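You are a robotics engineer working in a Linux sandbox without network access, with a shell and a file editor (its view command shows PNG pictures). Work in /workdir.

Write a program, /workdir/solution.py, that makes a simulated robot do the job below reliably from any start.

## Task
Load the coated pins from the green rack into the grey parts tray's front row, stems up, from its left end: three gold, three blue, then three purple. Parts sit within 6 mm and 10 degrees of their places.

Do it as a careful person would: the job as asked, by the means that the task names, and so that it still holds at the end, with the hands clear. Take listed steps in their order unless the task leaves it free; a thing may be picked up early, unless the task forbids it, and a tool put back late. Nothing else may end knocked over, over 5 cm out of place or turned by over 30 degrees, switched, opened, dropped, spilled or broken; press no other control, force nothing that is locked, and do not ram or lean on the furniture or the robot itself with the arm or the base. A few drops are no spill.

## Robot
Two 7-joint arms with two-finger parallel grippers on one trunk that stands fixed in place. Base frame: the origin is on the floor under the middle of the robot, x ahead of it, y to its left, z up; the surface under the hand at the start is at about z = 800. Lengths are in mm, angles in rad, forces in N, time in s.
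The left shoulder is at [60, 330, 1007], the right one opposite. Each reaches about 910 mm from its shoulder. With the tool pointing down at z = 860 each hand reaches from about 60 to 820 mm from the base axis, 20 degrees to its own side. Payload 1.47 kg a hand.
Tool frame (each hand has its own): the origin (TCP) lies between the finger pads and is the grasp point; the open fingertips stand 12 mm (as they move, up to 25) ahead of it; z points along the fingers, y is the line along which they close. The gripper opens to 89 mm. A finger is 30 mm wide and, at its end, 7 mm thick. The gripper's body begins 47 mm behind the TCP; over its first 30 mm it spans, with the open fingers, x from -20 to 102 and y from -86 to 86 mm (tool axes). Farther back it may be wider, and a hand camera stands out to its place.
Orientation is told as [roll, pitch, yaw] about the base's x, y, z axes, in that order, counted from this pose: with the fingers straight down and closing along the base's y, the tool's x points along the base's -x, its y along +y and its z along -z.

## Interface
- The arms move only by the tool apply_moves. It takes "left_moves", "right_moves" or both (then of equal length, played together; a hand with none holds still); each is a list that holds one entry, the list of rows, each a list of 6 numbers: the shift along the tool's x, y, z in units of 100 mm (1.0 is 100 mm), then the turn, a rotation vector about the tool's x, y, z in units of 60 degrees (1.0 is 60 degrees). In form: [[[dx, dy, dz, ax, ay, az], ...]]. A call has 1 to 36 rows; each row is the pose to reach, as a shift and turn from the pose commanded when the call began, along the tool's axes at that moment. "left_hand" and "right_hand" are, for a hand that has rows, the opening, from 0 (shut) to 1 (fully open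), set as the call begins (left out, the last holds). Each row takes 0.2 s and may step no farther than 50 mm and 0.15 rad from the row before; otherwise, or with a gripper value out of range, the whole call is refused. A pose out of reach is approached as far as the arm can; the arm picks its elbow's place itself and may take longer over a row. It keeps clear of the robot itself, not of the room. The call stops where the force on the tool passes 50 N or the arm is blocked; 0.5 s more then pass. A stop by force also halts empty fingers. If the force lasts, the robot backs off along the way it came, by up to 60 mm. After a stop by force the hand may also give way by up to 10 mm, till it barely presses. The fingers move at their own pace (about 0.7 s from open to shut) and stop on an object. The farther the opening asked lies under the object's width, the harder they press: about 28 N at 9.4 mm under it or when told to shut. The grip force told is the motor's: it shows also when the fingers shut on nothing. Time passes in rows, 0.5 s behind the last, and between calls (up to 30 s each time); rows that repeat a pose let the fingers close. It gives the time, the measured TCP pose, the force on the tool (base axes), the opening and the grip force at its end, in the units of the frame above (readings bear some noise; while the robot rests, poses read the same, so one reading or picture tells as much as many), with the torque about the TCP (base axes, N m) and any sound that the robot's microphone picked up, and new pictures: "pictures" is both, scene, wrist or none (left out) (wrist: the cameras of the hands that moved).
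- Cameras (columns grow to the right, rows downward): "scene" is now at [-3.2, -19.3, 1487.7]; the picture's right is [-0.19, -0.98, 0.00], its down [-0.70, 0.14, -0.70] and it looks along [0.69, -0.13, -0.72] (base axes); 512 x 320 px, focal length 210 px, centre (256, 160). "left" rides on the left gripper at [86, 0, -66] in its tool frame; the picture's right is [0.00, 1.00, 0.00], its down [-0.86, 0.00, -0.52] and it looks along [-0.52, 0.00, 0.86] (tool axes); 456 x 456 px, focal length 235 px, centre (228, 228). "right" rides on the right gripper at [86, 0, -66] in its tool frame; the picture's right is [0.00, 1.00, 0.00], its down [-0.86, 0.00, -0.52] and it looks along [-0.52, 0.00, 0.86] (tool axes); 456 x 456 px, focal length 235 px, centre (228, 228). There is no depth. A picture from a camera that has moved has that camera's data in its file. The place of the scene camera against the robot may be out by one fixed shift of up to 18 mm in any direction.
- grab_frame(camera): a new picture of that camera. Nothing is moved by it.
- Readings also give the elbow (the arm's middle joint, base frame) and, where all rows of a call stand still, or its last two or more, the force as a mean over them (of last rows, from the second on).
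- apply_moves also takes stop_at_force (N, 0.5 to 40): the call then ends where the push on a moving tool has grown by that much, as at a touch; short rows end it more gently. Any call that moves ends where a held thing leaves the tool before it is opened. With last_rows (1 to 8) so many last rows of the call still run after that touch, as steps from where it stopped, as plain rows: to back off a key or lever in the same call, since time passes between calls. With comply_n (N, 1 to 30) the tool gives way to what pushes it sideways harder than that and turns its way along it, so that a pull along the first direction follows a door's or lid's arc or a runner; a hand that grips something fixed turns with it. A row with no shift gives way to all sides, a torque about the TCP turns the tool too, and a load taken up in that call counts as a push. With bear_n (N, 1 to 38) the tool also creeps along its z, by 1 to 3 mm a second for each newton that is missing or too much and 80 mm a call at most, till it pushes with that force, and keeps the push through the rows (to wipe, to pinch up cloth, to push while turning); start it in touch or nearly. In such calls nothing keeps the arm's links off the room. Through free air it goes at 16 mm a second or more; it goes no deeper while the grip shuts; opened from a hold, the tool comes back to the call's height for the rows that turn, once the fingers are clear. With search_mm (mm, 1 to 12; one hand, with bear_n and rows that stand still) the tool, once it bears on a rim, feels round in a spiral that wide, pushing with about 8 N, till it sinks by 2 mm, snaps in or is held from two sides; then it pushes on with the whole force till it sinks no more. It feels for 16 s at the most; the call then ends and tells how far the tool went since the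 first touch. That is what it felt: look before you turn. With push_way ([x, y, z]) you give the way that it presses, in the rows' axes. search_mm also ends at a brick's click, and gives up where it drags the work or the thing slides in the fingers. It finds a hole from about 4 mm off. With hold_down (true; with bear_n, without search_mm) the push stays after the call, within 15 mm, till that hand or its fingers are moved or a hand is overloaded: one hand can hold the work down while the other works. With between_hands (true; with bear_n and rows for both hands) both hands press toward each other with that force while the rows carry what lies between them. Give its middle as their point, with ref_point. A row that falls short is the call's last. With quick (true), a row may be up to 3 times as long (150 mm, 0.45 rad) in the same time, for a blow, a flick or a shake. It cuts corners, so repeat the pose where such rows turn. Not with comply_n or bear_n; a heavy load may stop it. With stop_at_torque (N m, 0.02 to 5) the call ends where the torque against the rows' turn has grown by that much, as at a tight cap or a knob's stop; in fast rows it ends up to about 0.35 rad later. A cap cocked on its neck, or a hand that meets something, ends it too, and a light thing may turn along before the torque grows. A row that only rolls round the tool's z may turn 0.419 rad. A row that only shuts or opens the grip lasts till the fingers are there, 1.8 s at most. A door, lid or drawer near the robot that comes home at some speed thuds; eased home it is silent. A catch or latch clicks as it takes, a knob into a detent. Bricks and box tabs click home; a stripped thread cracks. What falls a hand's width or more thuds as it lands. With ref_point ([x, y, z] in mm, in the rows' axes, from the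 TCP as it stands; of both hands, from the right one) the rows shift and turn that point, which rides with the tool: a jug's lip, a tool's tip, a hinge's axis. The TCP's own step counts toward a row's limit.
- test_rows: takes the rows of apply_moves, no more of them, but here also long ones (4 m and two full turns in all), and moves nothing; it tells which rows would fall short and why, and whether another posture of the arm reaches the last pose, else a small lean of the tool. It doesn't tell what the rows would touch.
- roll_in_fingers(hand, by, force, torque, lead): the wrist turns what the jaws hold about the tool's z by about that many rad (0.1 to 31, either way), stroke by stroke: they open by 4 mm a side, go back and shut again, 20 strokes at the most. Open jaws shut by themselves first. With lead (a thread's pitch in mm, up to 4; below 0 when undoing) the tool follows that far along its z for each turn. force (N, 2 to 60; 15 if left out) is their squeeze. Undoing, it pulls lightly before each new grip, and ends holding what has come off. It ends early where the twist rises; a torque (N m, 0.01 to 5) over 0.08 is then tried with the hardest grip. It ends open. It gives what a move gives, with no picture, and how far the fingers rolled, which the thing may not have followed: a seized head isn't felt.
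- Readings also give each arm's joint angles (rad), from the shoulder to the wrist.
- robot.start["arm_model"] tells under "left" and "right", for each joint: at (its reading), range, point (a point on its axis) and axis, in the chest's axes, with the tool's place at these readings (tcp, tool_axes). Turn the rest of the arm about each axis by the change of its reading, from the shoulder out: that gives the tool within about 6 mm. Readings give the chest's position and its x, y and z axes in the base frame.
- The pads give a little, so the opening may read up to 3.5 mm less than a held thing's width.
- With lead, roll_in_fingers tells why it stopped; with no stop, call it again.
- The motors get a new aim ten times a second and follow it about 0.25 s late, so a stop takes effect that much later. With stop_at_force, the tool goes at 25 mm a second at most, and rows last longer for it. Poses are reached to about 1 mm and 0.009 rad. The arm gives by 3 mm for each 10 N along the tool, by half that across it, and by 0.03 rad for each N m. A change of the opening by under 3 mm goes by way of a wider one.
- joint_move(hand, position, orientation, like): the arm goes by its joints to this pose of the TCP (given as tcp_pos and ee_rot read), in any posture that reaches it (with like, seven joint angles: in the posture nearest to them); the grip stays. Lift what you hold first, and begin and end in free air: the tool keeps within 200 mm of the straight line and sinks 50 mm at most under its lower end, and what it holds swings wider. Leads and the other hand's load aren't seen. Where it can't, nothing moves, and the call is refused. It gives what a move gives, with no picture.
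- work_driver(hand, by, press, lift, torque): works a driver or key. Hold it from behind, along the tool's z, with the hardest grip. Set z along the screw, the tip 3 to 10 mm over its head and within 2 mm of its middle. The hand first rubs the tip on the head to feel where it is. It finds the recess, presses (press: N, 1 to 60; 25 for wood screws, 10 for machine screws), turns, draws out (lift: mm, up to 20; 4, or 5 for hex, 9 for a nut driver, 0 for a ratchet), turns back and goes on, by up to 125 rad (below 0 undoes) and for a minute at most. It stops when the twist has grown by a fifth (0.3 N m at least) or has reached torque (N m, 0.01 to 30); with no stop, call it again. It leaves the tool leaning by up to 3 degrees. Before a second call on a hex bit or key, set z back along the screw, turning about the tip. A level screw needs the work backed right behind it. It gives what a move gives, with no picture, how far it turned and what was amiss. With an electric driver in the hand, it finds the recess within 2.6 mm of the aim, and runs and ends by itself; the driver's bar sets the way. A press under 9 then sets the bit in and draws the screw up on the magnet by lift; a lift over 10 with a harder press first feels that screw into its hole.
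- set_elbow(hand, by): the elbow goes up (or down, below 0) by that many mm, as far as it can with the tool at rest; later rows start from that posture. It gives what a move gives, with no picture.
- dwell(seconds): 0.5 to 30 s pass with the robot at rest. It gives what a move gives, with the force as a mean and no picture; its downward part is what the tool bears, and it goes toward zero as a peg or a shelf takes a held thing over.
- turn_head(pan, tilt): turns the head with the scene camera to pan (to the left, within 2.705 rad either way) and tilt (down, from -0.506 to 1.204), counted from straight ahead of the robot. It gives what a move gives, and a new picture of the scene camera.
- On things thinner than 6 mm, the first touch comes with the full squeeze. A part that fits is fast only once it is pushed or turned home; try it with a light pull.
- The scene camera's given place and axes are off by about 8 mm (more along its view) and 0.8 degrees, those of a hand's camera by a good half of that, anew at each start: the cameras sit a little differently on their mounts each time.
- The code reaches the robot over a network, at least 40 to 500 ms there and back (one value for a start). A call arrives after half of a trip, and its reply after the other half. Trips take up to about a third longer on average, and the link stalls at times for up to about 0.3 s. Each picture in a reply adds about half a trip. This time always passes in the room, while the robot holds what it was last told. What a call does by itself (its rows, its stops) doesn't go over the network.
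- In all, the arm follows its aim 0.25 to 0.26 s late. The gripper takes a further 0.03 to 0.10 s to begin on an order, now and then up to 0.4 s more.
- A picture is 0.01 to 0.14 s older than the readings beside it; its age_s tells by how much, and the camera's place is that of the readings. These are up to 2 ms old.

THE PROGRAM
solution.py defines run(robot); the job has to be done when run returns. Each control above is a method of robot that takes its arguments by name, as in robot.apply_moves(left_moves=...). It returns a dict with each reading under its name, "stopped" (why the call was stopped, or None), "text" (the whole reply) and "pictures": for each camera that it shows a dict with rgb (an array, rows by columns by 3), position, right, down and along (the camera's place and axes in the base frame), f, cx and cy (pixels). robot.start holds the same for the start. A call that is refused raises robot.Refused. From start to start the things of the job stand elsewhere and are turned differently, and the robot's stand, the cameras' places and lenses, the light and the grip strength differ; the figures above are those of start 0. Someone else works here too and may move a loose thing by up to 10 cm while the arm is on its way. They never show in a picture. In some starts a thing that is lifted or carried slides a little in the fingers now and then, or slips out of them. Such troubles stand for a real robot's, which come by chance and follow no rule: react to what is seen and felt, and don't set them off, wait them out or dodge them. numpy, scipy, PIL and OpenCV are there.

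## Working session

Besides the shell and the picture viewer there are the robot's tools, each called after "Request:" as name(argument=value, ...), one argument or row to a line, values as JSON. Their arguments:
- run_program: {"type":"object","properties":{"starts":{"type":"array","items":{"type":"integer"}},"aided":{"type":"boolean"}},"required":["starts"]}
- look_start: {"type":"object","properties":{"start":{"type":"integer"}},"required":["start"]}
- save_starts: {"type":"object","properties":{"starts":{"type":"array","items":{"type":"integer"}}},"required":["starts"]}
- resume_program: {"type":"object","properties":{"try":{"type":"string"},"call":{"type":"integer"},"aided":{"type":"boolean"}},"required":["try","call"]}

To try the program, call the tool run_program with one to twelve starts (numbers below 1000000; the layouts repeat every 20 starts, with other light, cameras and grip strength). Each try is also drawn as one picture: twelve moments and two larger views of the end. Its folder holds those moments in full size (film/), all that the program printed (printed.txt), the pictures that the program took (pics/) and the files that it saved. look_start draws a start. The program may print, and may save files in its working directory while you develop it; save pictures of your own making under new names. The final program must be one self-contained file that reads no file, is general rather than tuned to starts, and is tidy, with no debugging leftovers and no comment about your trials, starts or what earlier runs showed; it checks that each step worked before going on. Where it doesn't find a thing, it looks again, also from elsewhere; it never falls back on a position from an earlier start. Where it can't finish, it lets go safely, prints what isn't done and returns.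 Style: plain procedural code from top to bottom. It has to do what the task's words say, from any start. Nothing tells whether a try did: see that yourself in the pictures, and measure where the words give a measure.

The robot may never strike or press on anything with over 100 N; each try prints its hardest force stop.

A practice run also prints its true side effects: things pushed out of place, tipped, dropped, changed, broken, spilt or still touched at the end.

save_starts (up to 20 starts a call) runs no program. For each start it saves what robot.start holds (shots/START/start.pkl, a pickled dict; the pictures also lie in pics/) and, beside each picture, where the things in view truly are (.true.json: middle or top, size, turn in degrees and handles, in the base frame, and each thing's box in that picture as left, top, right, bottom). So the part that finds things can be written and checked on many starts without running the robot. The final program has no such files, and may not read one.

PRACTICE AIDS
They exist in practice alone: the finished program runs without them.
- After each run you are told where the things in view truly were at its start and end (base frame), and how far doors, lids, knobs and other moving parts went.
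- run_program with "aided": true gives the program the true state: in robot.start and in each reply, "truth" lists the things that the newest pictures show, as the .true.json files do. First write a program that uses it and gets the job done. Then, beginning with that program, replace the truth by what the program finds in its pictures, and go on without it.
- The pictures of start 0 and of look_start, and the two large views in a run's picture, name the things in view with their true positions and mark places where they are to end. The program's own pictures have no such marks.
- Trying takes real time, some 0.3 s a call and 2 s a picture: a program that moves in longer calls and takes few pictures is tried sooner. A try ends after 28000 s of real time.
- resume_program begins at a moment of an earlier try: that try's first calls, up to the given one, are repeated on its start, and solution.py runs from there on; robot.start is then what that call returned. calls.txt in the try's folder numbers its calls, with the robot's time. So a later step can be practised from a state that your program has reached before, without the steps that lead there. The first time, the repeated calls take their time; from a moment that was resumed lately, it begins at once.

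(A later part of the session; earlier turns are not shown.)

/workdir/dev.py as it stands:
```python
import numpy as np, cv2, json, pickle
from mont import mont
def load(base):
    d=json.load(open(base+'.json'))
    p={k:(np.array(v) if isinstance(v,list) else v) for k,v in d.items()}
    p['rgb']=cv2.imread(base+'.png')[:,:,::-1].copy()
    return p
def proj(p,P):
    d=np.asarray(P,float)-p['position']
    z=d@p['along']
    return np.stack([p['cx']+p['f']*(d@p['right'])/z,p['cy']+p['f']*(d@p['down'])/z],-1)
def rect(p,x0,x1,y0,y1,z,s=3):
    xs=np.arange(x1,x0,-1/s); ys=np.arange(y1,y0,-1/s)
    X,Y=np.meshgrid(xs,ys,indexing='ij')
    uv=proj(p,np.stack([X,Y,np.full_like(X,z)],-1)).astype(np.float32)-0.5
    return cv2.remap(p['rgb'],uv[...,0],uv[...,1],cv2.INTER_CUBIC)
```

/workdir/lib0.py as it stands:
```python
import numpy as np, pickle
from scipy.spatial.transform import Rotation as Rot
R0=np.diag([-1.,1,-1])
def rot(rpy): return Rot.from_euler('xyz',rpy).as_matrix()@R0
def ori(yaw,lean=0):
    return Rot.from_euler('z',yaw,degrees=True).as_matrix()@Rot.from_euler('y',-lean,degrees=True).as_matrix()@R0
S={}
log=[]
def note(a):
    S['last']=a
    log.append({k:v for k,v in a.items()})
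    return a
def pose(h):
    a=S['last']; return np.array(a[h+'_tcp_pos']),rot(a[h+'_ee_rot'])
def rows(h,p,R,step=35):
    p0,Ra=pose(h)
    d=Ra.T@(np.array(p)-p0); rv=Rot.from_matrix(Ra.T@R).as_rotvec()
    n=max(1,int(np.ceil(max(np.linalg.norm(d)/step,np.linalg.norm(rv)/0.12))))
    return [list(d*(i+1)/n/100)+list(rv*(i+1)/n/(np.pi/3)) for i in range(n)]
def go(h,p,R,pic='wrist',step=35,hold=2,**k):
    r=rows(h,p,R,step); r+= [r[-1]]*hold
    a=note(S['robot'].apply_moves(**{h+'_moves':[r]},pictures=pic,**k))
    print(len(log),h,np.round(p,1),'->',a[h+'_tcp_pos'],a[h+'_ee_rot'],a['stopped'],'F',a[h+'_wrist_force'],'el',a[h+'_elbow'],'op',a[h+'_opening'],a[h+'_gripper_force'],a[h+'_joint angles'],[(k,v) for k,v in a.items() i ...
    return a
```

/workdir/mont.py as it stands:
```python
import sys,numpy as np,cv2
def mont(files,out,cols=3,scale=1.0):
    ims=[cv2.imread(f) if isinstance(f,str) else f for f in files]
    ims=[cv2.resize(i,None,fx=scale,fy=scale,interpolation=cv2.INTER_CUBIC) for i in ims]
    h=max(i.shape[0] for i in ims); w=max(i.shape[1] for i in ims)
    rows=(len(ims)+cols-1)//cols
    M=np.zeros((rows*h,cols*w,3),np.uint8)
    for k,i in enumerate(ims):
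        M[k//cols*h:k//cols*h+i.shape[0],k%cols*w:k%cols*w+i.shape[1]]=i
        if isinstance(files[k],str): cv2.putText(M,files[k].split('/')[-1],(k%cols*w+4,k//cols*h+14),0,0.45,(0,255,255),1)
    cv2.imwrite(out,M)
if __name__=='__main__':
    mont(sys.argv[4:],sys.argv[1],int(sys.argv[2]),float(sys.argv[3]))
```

View /workdir/m.png

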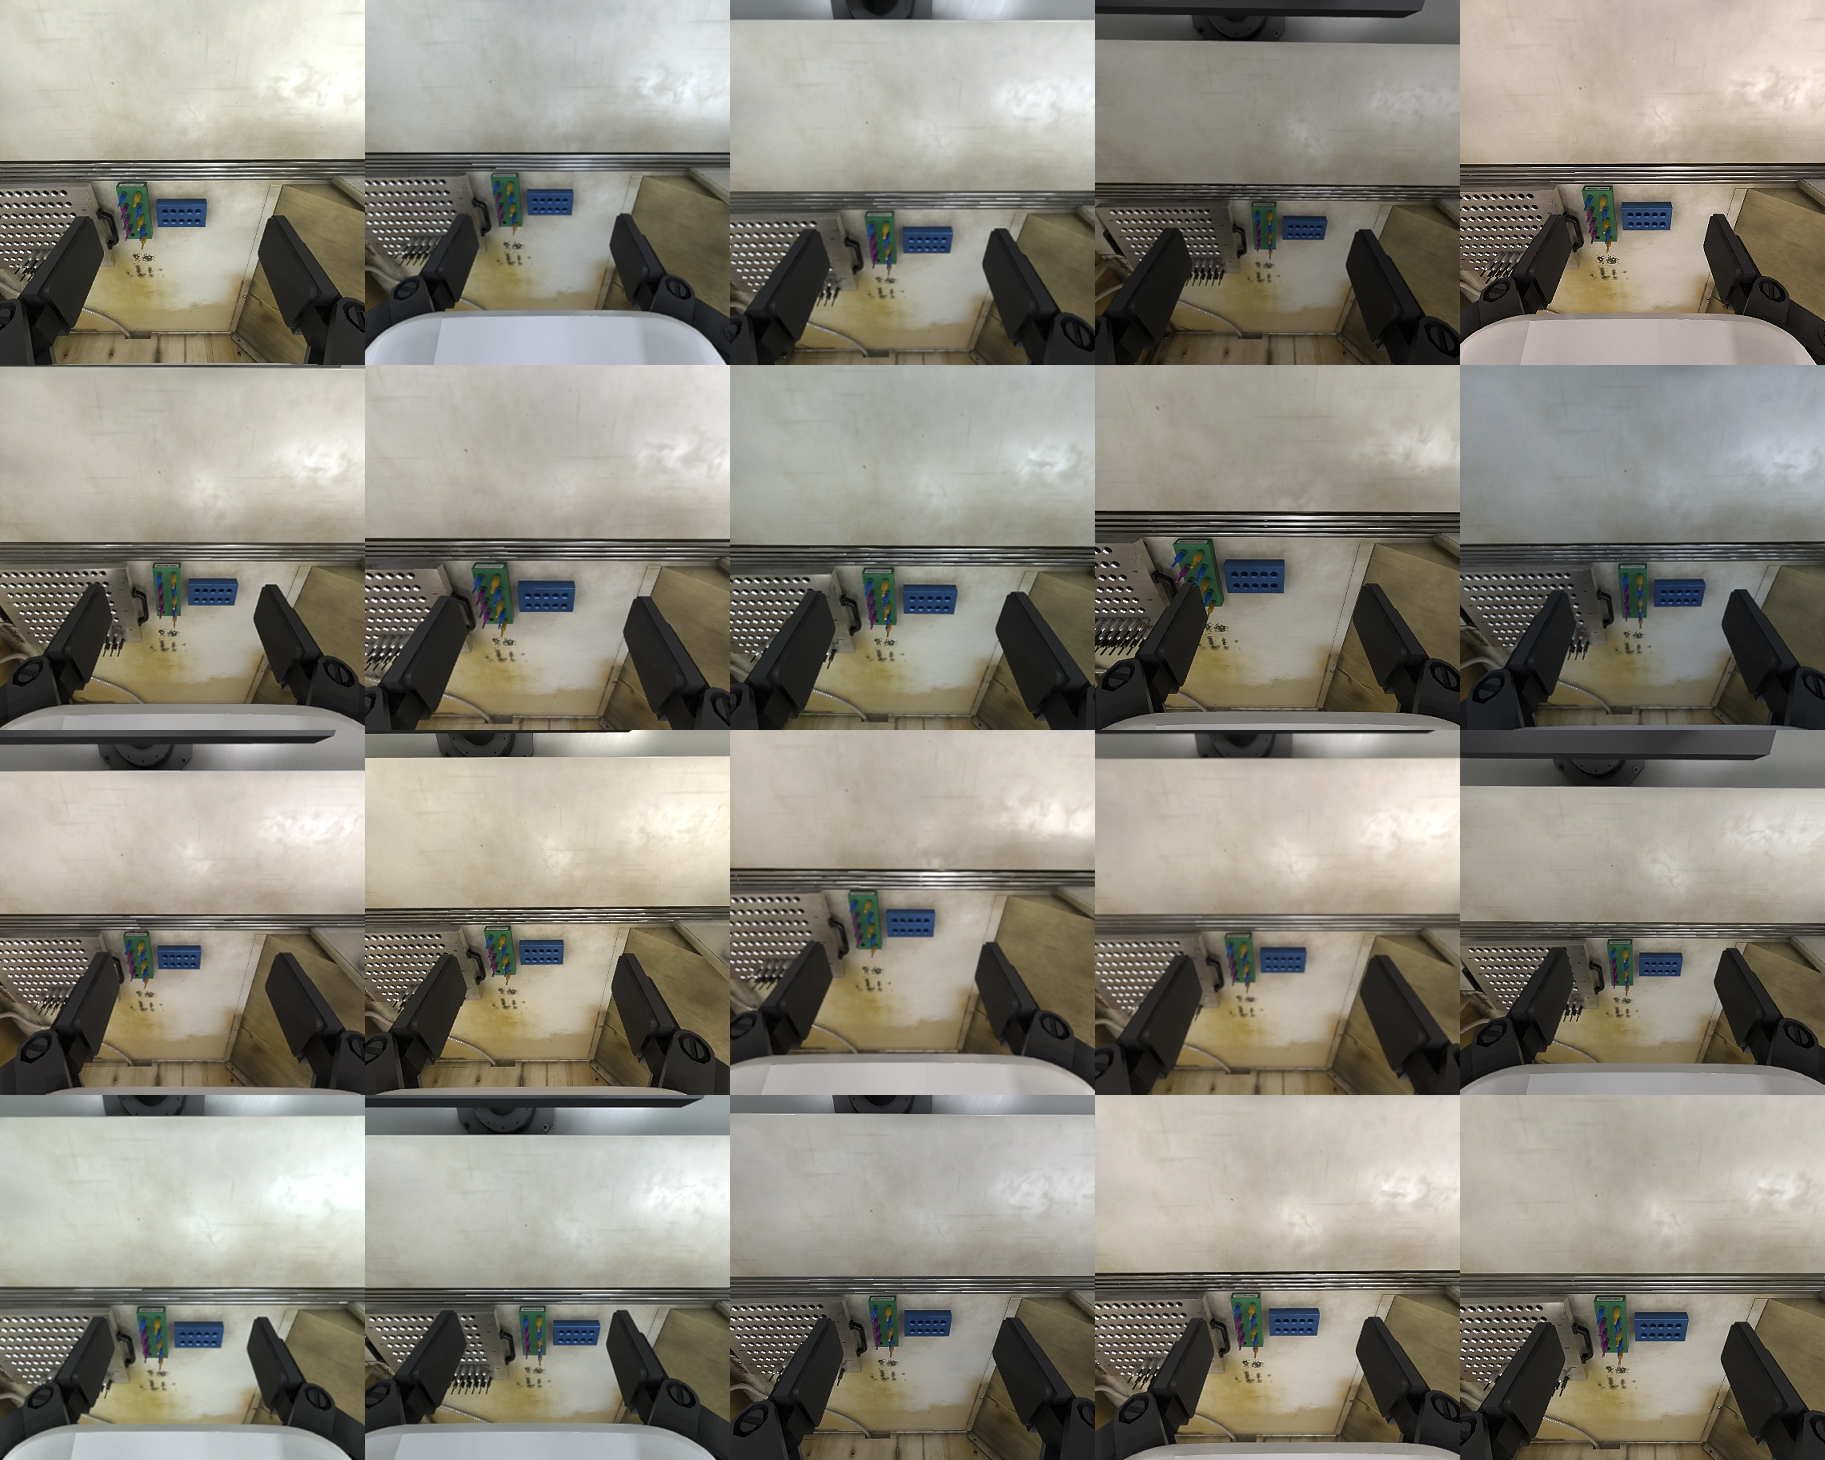

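View /workdir/m2.png

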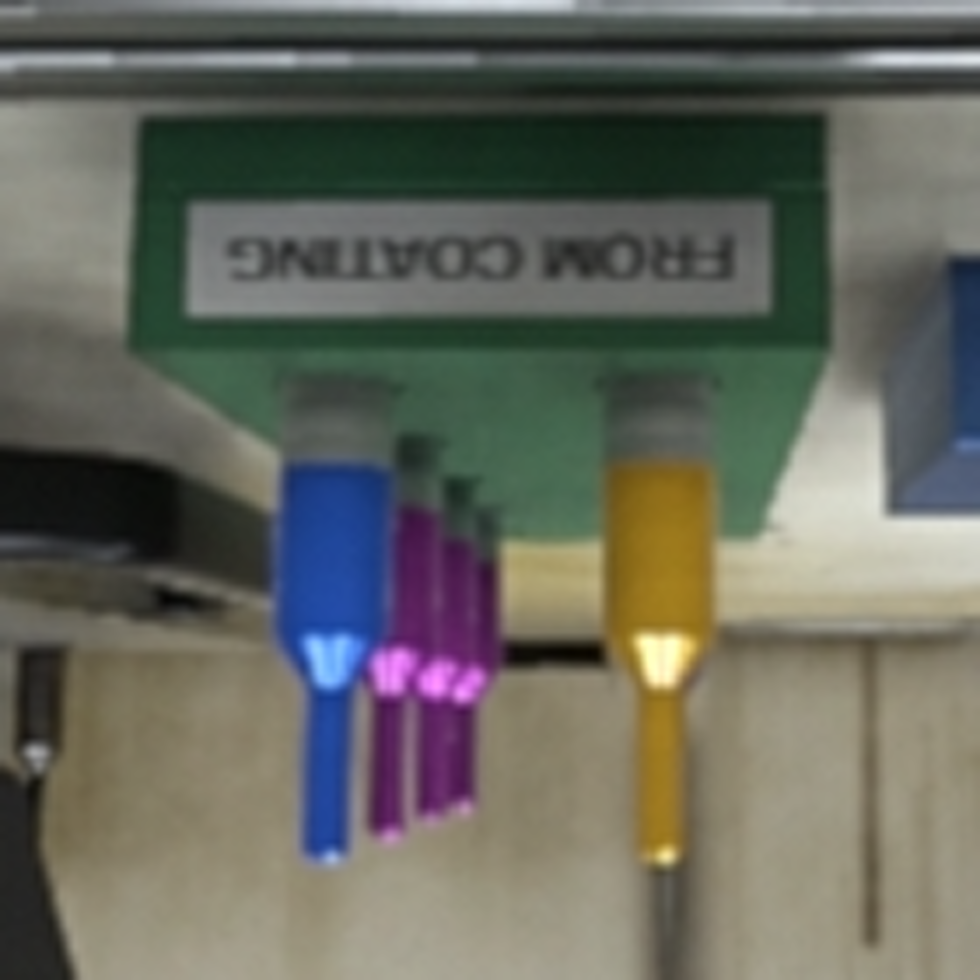

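```bash
cd /workdir; cat > kin.py <<'E'
import numpy as np
from scipy.spatial.transform import Rotation as Rot
from scipy.optimize import least_squares
def fk(m,q,all_=False):
    R=np.eye(3); t=np.zeros(3); pts=[]
    for i in range(7):
        p=np.array(m['point'][i]); a=np.array(m['axis'][i]); a=a/np.linalg.norm(a)
        pts.append(R@p+t)
        Ri=Rot.from_rotvec(a*(q[i]-m['at'][i])).as_matrix()
        t=t+R@(p-Ri@p); R=R@Ri
    out=R@np.array(m['tcp'])+t+[0,0,1007], R@np.array(m['tool_axes']).T
    return out+(np.array(pts)+[0,0,1007],) if all_ else out
E
python3 - <<'E'
from dev import *
from lib0 import rot
from kin import *
np.set_printoptions(precision=2,suppress=True,linewidth=200)
for run,s,h in (('003_start0',0,'right'),('004_start1',1,'left')):
    st=pickle.load(open(f'shots/{s}/start.pkl','rb'))
    for a in [st]+pickle.load(open(f'runs/{run}/log.pkl','rb')):
        if h in a.get('pictures',{}):
            p=a['pictures'][h]; R=rot(a[h+'_ee_rot'])
            C=np.stack([p['right'],p['down'],p['along']],1)
            C0=np.array([[0,1,0],[-0.8563,0,-0.5165],[-0.5165,0,0.8563]]).T
            P,Q=fk(st['arm_model'][h],a[h+'_joint angles'])
            print(np.array(a[h+'_tcp_pos']),np.array(a[h+'_ee_rot']),R.T@(p['position']-a[h+'_tcp_pos']),Rot.from_matrix(R.T@C@C0.T).as_rotvec()*1000,'fk',P-a[h+'_tcp_pos'],Rot.from_matrix(R.T@Q).as_rotvec()*1000,p['age_s'])
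E
```

```text
[ 435.5 -265.8 1130.4] [ 0.  0. -0.] [ 86.7   -0.67 -67.2 ] [ 0.68  0.72 -0.74] fk [ 0.29 -0.12 -0.16] [-0.91  0.93  0.09] 0.03
[ 560.2 -255.8  999.7] [0. 0. 0.] [ 87.3  -0.4 -67.5] [1.03 0.67 0.78] fk [-0.22 -0.23  0.27] [0.69 0.25 0.98] 0.025
[ 559.9 -200.5  939.3] [ 0.  0. -0.] [ 87.2   -0.27 -67.4 ] [ 0.76  0.5  -1.07] fk [0.42 0.19 0.41] [-1.19 -0.93 -0.33] 0.017
[ 599.5 -199.9  918.6] [ 0.  0. -0.] [ 87.1   -0.47 -67.3 ] [ 0.71  0.45 -0.88] fk [-0.04  0.91  0.6 ] [-0.8  -1.21 -2.77] 0.044
[ 600.  -199.9  919.3] [-0.   0.5  0. ] [ 87.88  -0.23 -66.57] [ 0.38 -0.56  0.68] fk [ 0.05 -0.37  0.52] [-0.54 -1.61  0.58] 0.03
[ 599.1 -138.9  931.9] [0.   0.5  0.01] [ 87.43  -0.6  -66.8 ] [-0.29  0.23  1.16] fk [ 0.23 -0.39 -0.34] [-2.01  0.4   0.26] 0.03
[ 598.6 -139.8  892.1] [0. 0. 0.] [ 87.2   -0.13 -67.4 ] [0.87 0.14 1.4 ] fk [ 0.14 -0.3   0.32] [-0.87 -0.3   2.98] 0.026
[ 518.5 -139.3  891.6] [0. 0. 0.] [ 87.   -0.6 -67.1] [ 0.37 -0.   -0.39] fk [-0.07 -0.   -0.48] [ 0.56 -0.74 -0.78] 0.028
[ 518.4 -138.9  871.3] [-0.   -0.41 -0.  ] [ 86.88  -0.58 -67.38] [-1.01  0.43 -1.09] fk [ 0.28 -0.5  -0.33] [-0.47 -0.03  0.78] 0.037
[ 599.6 -139.4  910.7] [0. 0. 0.] [ 87.4   -0.27 -67.2 ] [ 0.43  0.81 -0.32] fk [-0.07 -0.35  0.01] [-0.18  0.22  0.5 ] 0.033
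[ 610.5 -139.5  891.8] [-0.   -0.01  0.8 ] [ 87.36   0.21 -67.01] [ 0.3   0.68 -0.34] fk [ 0.09 -0.36  0.09] [ 2.22  0.11 -0.18] 0.021
[ 610.2 -139.   892.2] [ 0. -0.  0.] [ 87.17  -0.44 -67.37] [ 0.67  1.06 -1.18] fk [ 0.26 -0.56  0.11] [ 1.3  0.2 -0.4] 0.04
[ 610.2 -139.   892.1] [ 0.   -0.    0.01] [ 87.17  -0.26 -67.37] [0.55 1.28 0.5 ] fk [ 0.07 -0.43 -0.47] [0.15 1.84 1.6 ] 0.024
[ 383.   259.3 1154.1] [0. 0. 0.] [ 84.5  -0.3 -63.9] [ 0.01 -1.08 -0.85] fk [ 0.16 -0.45 -0.17] [-0.18 -0.41  0.95] 0.033
[520.5 171.8 979.7] [0. 0. 0.] [ 84.7  -0.2 -64.1] [ 0.28 -1.3  -1.01] fk [-0.01  0.08 -0.16] [-0.03  0.29  0.93] 0.034
[558.9 155.  940. ] [0. 0. 0.] [ 84.7   0.  -63.9] [ 0.03 -0.58 -0.3 ] fk [0.03 0.37 0.05] [-0.43  0.44 -0.94] 0.016
[500.  170.8 900.2] [ 0.   -0.52  0.  ] [ 85.01  -0.29 -64.01] [-1.13 -1.37 -0.73] fk [0.3  0.29 0.29] [-1.24 -0.67  0.26] 0.019
[489.9 171.5 879.5] [ 0.01 -0.87 -0.01] [ 84.62  -0.21 -63.4 ] [-0.53 -1.76 -0.63] fk [ 0.16 -0.06 -0.03] [ 0.72 -0.12 -0.08] 0.031
[521.3 199.2 930.5] [-0.   -0.36 -0.78] [ 84.71   0.05 -63.72] [-0.61 -0.09  0.62] fk [ 0.28 -0.34  0.55] [-1.65 -0.51  3.89] 0.046
[544.8 204.9 930.8] [ 0.03 -0.27 -0.99] [ 84.49  -0.09 -63.99] [ 0.15  0.41 -1.75] fk [-0.17 -0.43 -0.05] [-0.65  1.18  0.82] 0.028
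[544.7 204.7 930.7] [ 0.03 -0.27 -0.99] [ 84.68  -0.11 -63.94] [-1.46 -0.83 -1.56] fk [ 0.01 -0.1   0.39] [-1.43 -1.06 -0.76] 0.037
[544.9 204.7 930.7] [ 0.03 -0.26 -0.99] [ 84.63   0.01 -64.12] [-0.8   0.04 -1.63] fk [-0.2  -0.66  0.3 ] [-0.3  -0.01  0.14] 0.032
[544.9 204.7 930.7] [ 0.03 -0.26 -0.99] [ 84.63   0.01 -64.12] [-0.61 -0.05 -1.68] fk [-0.2  -0.66  0.3 ] [-0.3  -0.01  0.14] 0.022
[544.9 204.7 930.7] [ 0.03 -0.26 -0.99] [ 84.63   0.01 -64.12] [-0.61 -0.01 -1.68] fk [-0.2  -0.66  0.3 ] [-0.3  -0.01  0.14] 0.047
[544.9 204.7 930.7] [ 0.03 -0.26 -0.99] [ 84.63   0.01 -64.12] [-0.62 -0.05 -1.72] fk [-0.2  -0.66  0.3 ] [-0.3  -0.01  0.14] 0.044
[544.  203.1 930.4] [ 0.03 -0.26 -0.99] [ 84.6   -0.13 -63.72] [-1.15 -1.12 -1.94] fk [-0.23 -0.1  -0.7 ] [-0.35  1.68 -0.  ] 0.043
[542.7 191.1 928.1] [ 0.03 -0.24 -1.02] [ 84.6   -0.18 -63.86] [-0.72 -0.88 -0.62] fk [-0.05 -0.33  0.27] [-2.01  0.02  0.92] 0.044
[541.9 189.  926.6] [ 0.03 -0.24 -1.02] [ 84.8    0.14 -64.12] [-0.98 -0.79 -0.38] fk [-0.39  0.15 -0.33] [-0.34  1.85  0.1 ] 0.02
```

```bash
cd /workdir; python3 - <<'E'
import numpy as np
from lib0 import ori
def margin(h,p,R):
    sh=np.array([60,330 if h=='left' else -330,1007.])
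    z=R[:,2]; c=np.array(p)-247*z-sh
    ax=c@z; rad=np.linalg.norm(c-ax*z)
    return 649-np.hypot(ax,rad-76)
for name,(dx,dy) in dict(L0=(0,0),L1=(0,150),L2=(50,50),L3=(50,150)).items():
  for h in ('left','right'):
    s=''
    for lean in (0,10,15,20,25,30,35):
        pins=[(x+dx,y+dy) for x in (544,680) for y in (-13,21)]
        mp=min(max(min(margin(h,(x,y,z),ori(yaw,-lean)) for z in (858,930)) for yaw in (90,180,270)) for x,y in pins)
        mq=min(min(margin(h,(536+dx,y+dy,z),ori(90 if h=='left' else 270,-lean)) for z in (873,930)) for y in (-141,-305))
        s+=f' | {lean}: {mp:4.0f} {mq:4.0f}'
    print(name,h[0],s)
print(ori(180,-20))
E
```

```text
L0 l  | 0:   -6  -88 | 10:   33  -53 | 15:   52  -36 | 20:   70  -19 | 25:   88   -3 | 30:  104   11 | 35:  120   25
L0 r  | 0:  -10  181 | 10:   29  197 | 15:   48  204 | 20:   66  211 | 25:   83  216 | 30:  100  215 | 35:  115  214
L1 l  | 0:   51   22 | 10:   94   54 | 15:  115   69 | 20:  135   84 | 25:  154   98 | 30:  173  111 | 35:  189  124
L1 r  | 0:  -92  113 | 10:  -57  139 | 15:  -41  151 | 20:  -25  163 | 25:   -9  174 | 30:    5  185 | 35:   19  195
L2 l  | 0:  -28  -82 | 10:   13  -49 | 15:   33  -33 | 20:   52  -18 | 25:   70   -3 | 30:   87   11 | 35:  103   24
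L2 r  | 0:  -76  119 | 10:  -38  137 | 15:  -19  146 | 20:   -2  154 | 25:   15  162 | 30:   31  169 | 35:   46  175
L3 l  | 0:    5  -13 | 10:   48   17 | 15:   69   32 | 20:   89   46 | 25:  108   59 | 30:  126   72 | 35:  143   84
L3 r  | 0: -130   74 | 10:  -95   98 | 15:  -78  109 | 20:  -61  120 | 25:  -46  130 | 30:  -31  140 | 35:  -17  149
[[ 9.39692621e-01 -1.22464680e-16  3.42020143e-01]
 [-1.15079156e-16 -1.00000000e+00 -4.18853874e-17]
 [ 3.42020143e-01  0.00000000e+00 -9.39692621e-01]]
```

```bash
cd /workdir; cat lib0.py > solution.py; cat >> solution.py <<'E'
def run(robot):
    S['robot']=robot; S['last']=robot.start
    T=robot.start['truth']
    c=np.min([t['centre'] for t in T if t['name']=='coated pin'],0)
    dx,dy=c[0]-544,c[1]+13
    h='left' if dy>100 else 'right'; o='right' if dy>100 else 'left'
    go(o,[300,330 if o=='left' else -330,1120],ori(0),pic='none')
    P=lambda x,y,z:[x+dx,y+dy,z]
    y0=-150 if h=='left' else -200
    go(h,P(530,y0,1020),ori(0),pic='both')
    go(h,P(540,y0,960),ori(90,-15))
    go(h,P(540,y0,920),ori(90,-15))
    go(h,P(570,y0,930),ori(180,-30))
    go(h,P(570,y0,980),ori(180,-30))
    go(h,P(540,y0,930),ori(180,0))
    go(h,P(540,y0,930),ori(270,-30) if h=='right' else ori(225,-10),pic='both')
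    go(h,P(560,-80,960),ori(180,-30))
    go(h,P(580,4,960),ori(180,-30))
    go(h,P(580,4,930),ori(180,-15))
    go(h,P(680,21,930),ori(180,-30 if h=='right' else -15),pic='both')
    go(h,P(600,21,940),ori(150,-30))
    go(h,P(600,21,940),ori(210,-30))
    go(h,P(544,21,930),ori(180,-30),**{h+'_hand':0.28})
    go(h,P(544,21,930),ori(180,-30),**{h+'_hand':0.13})
    pickle.dump(log,open('log.pkl','wb'))
E
```

```text
(no output)
```

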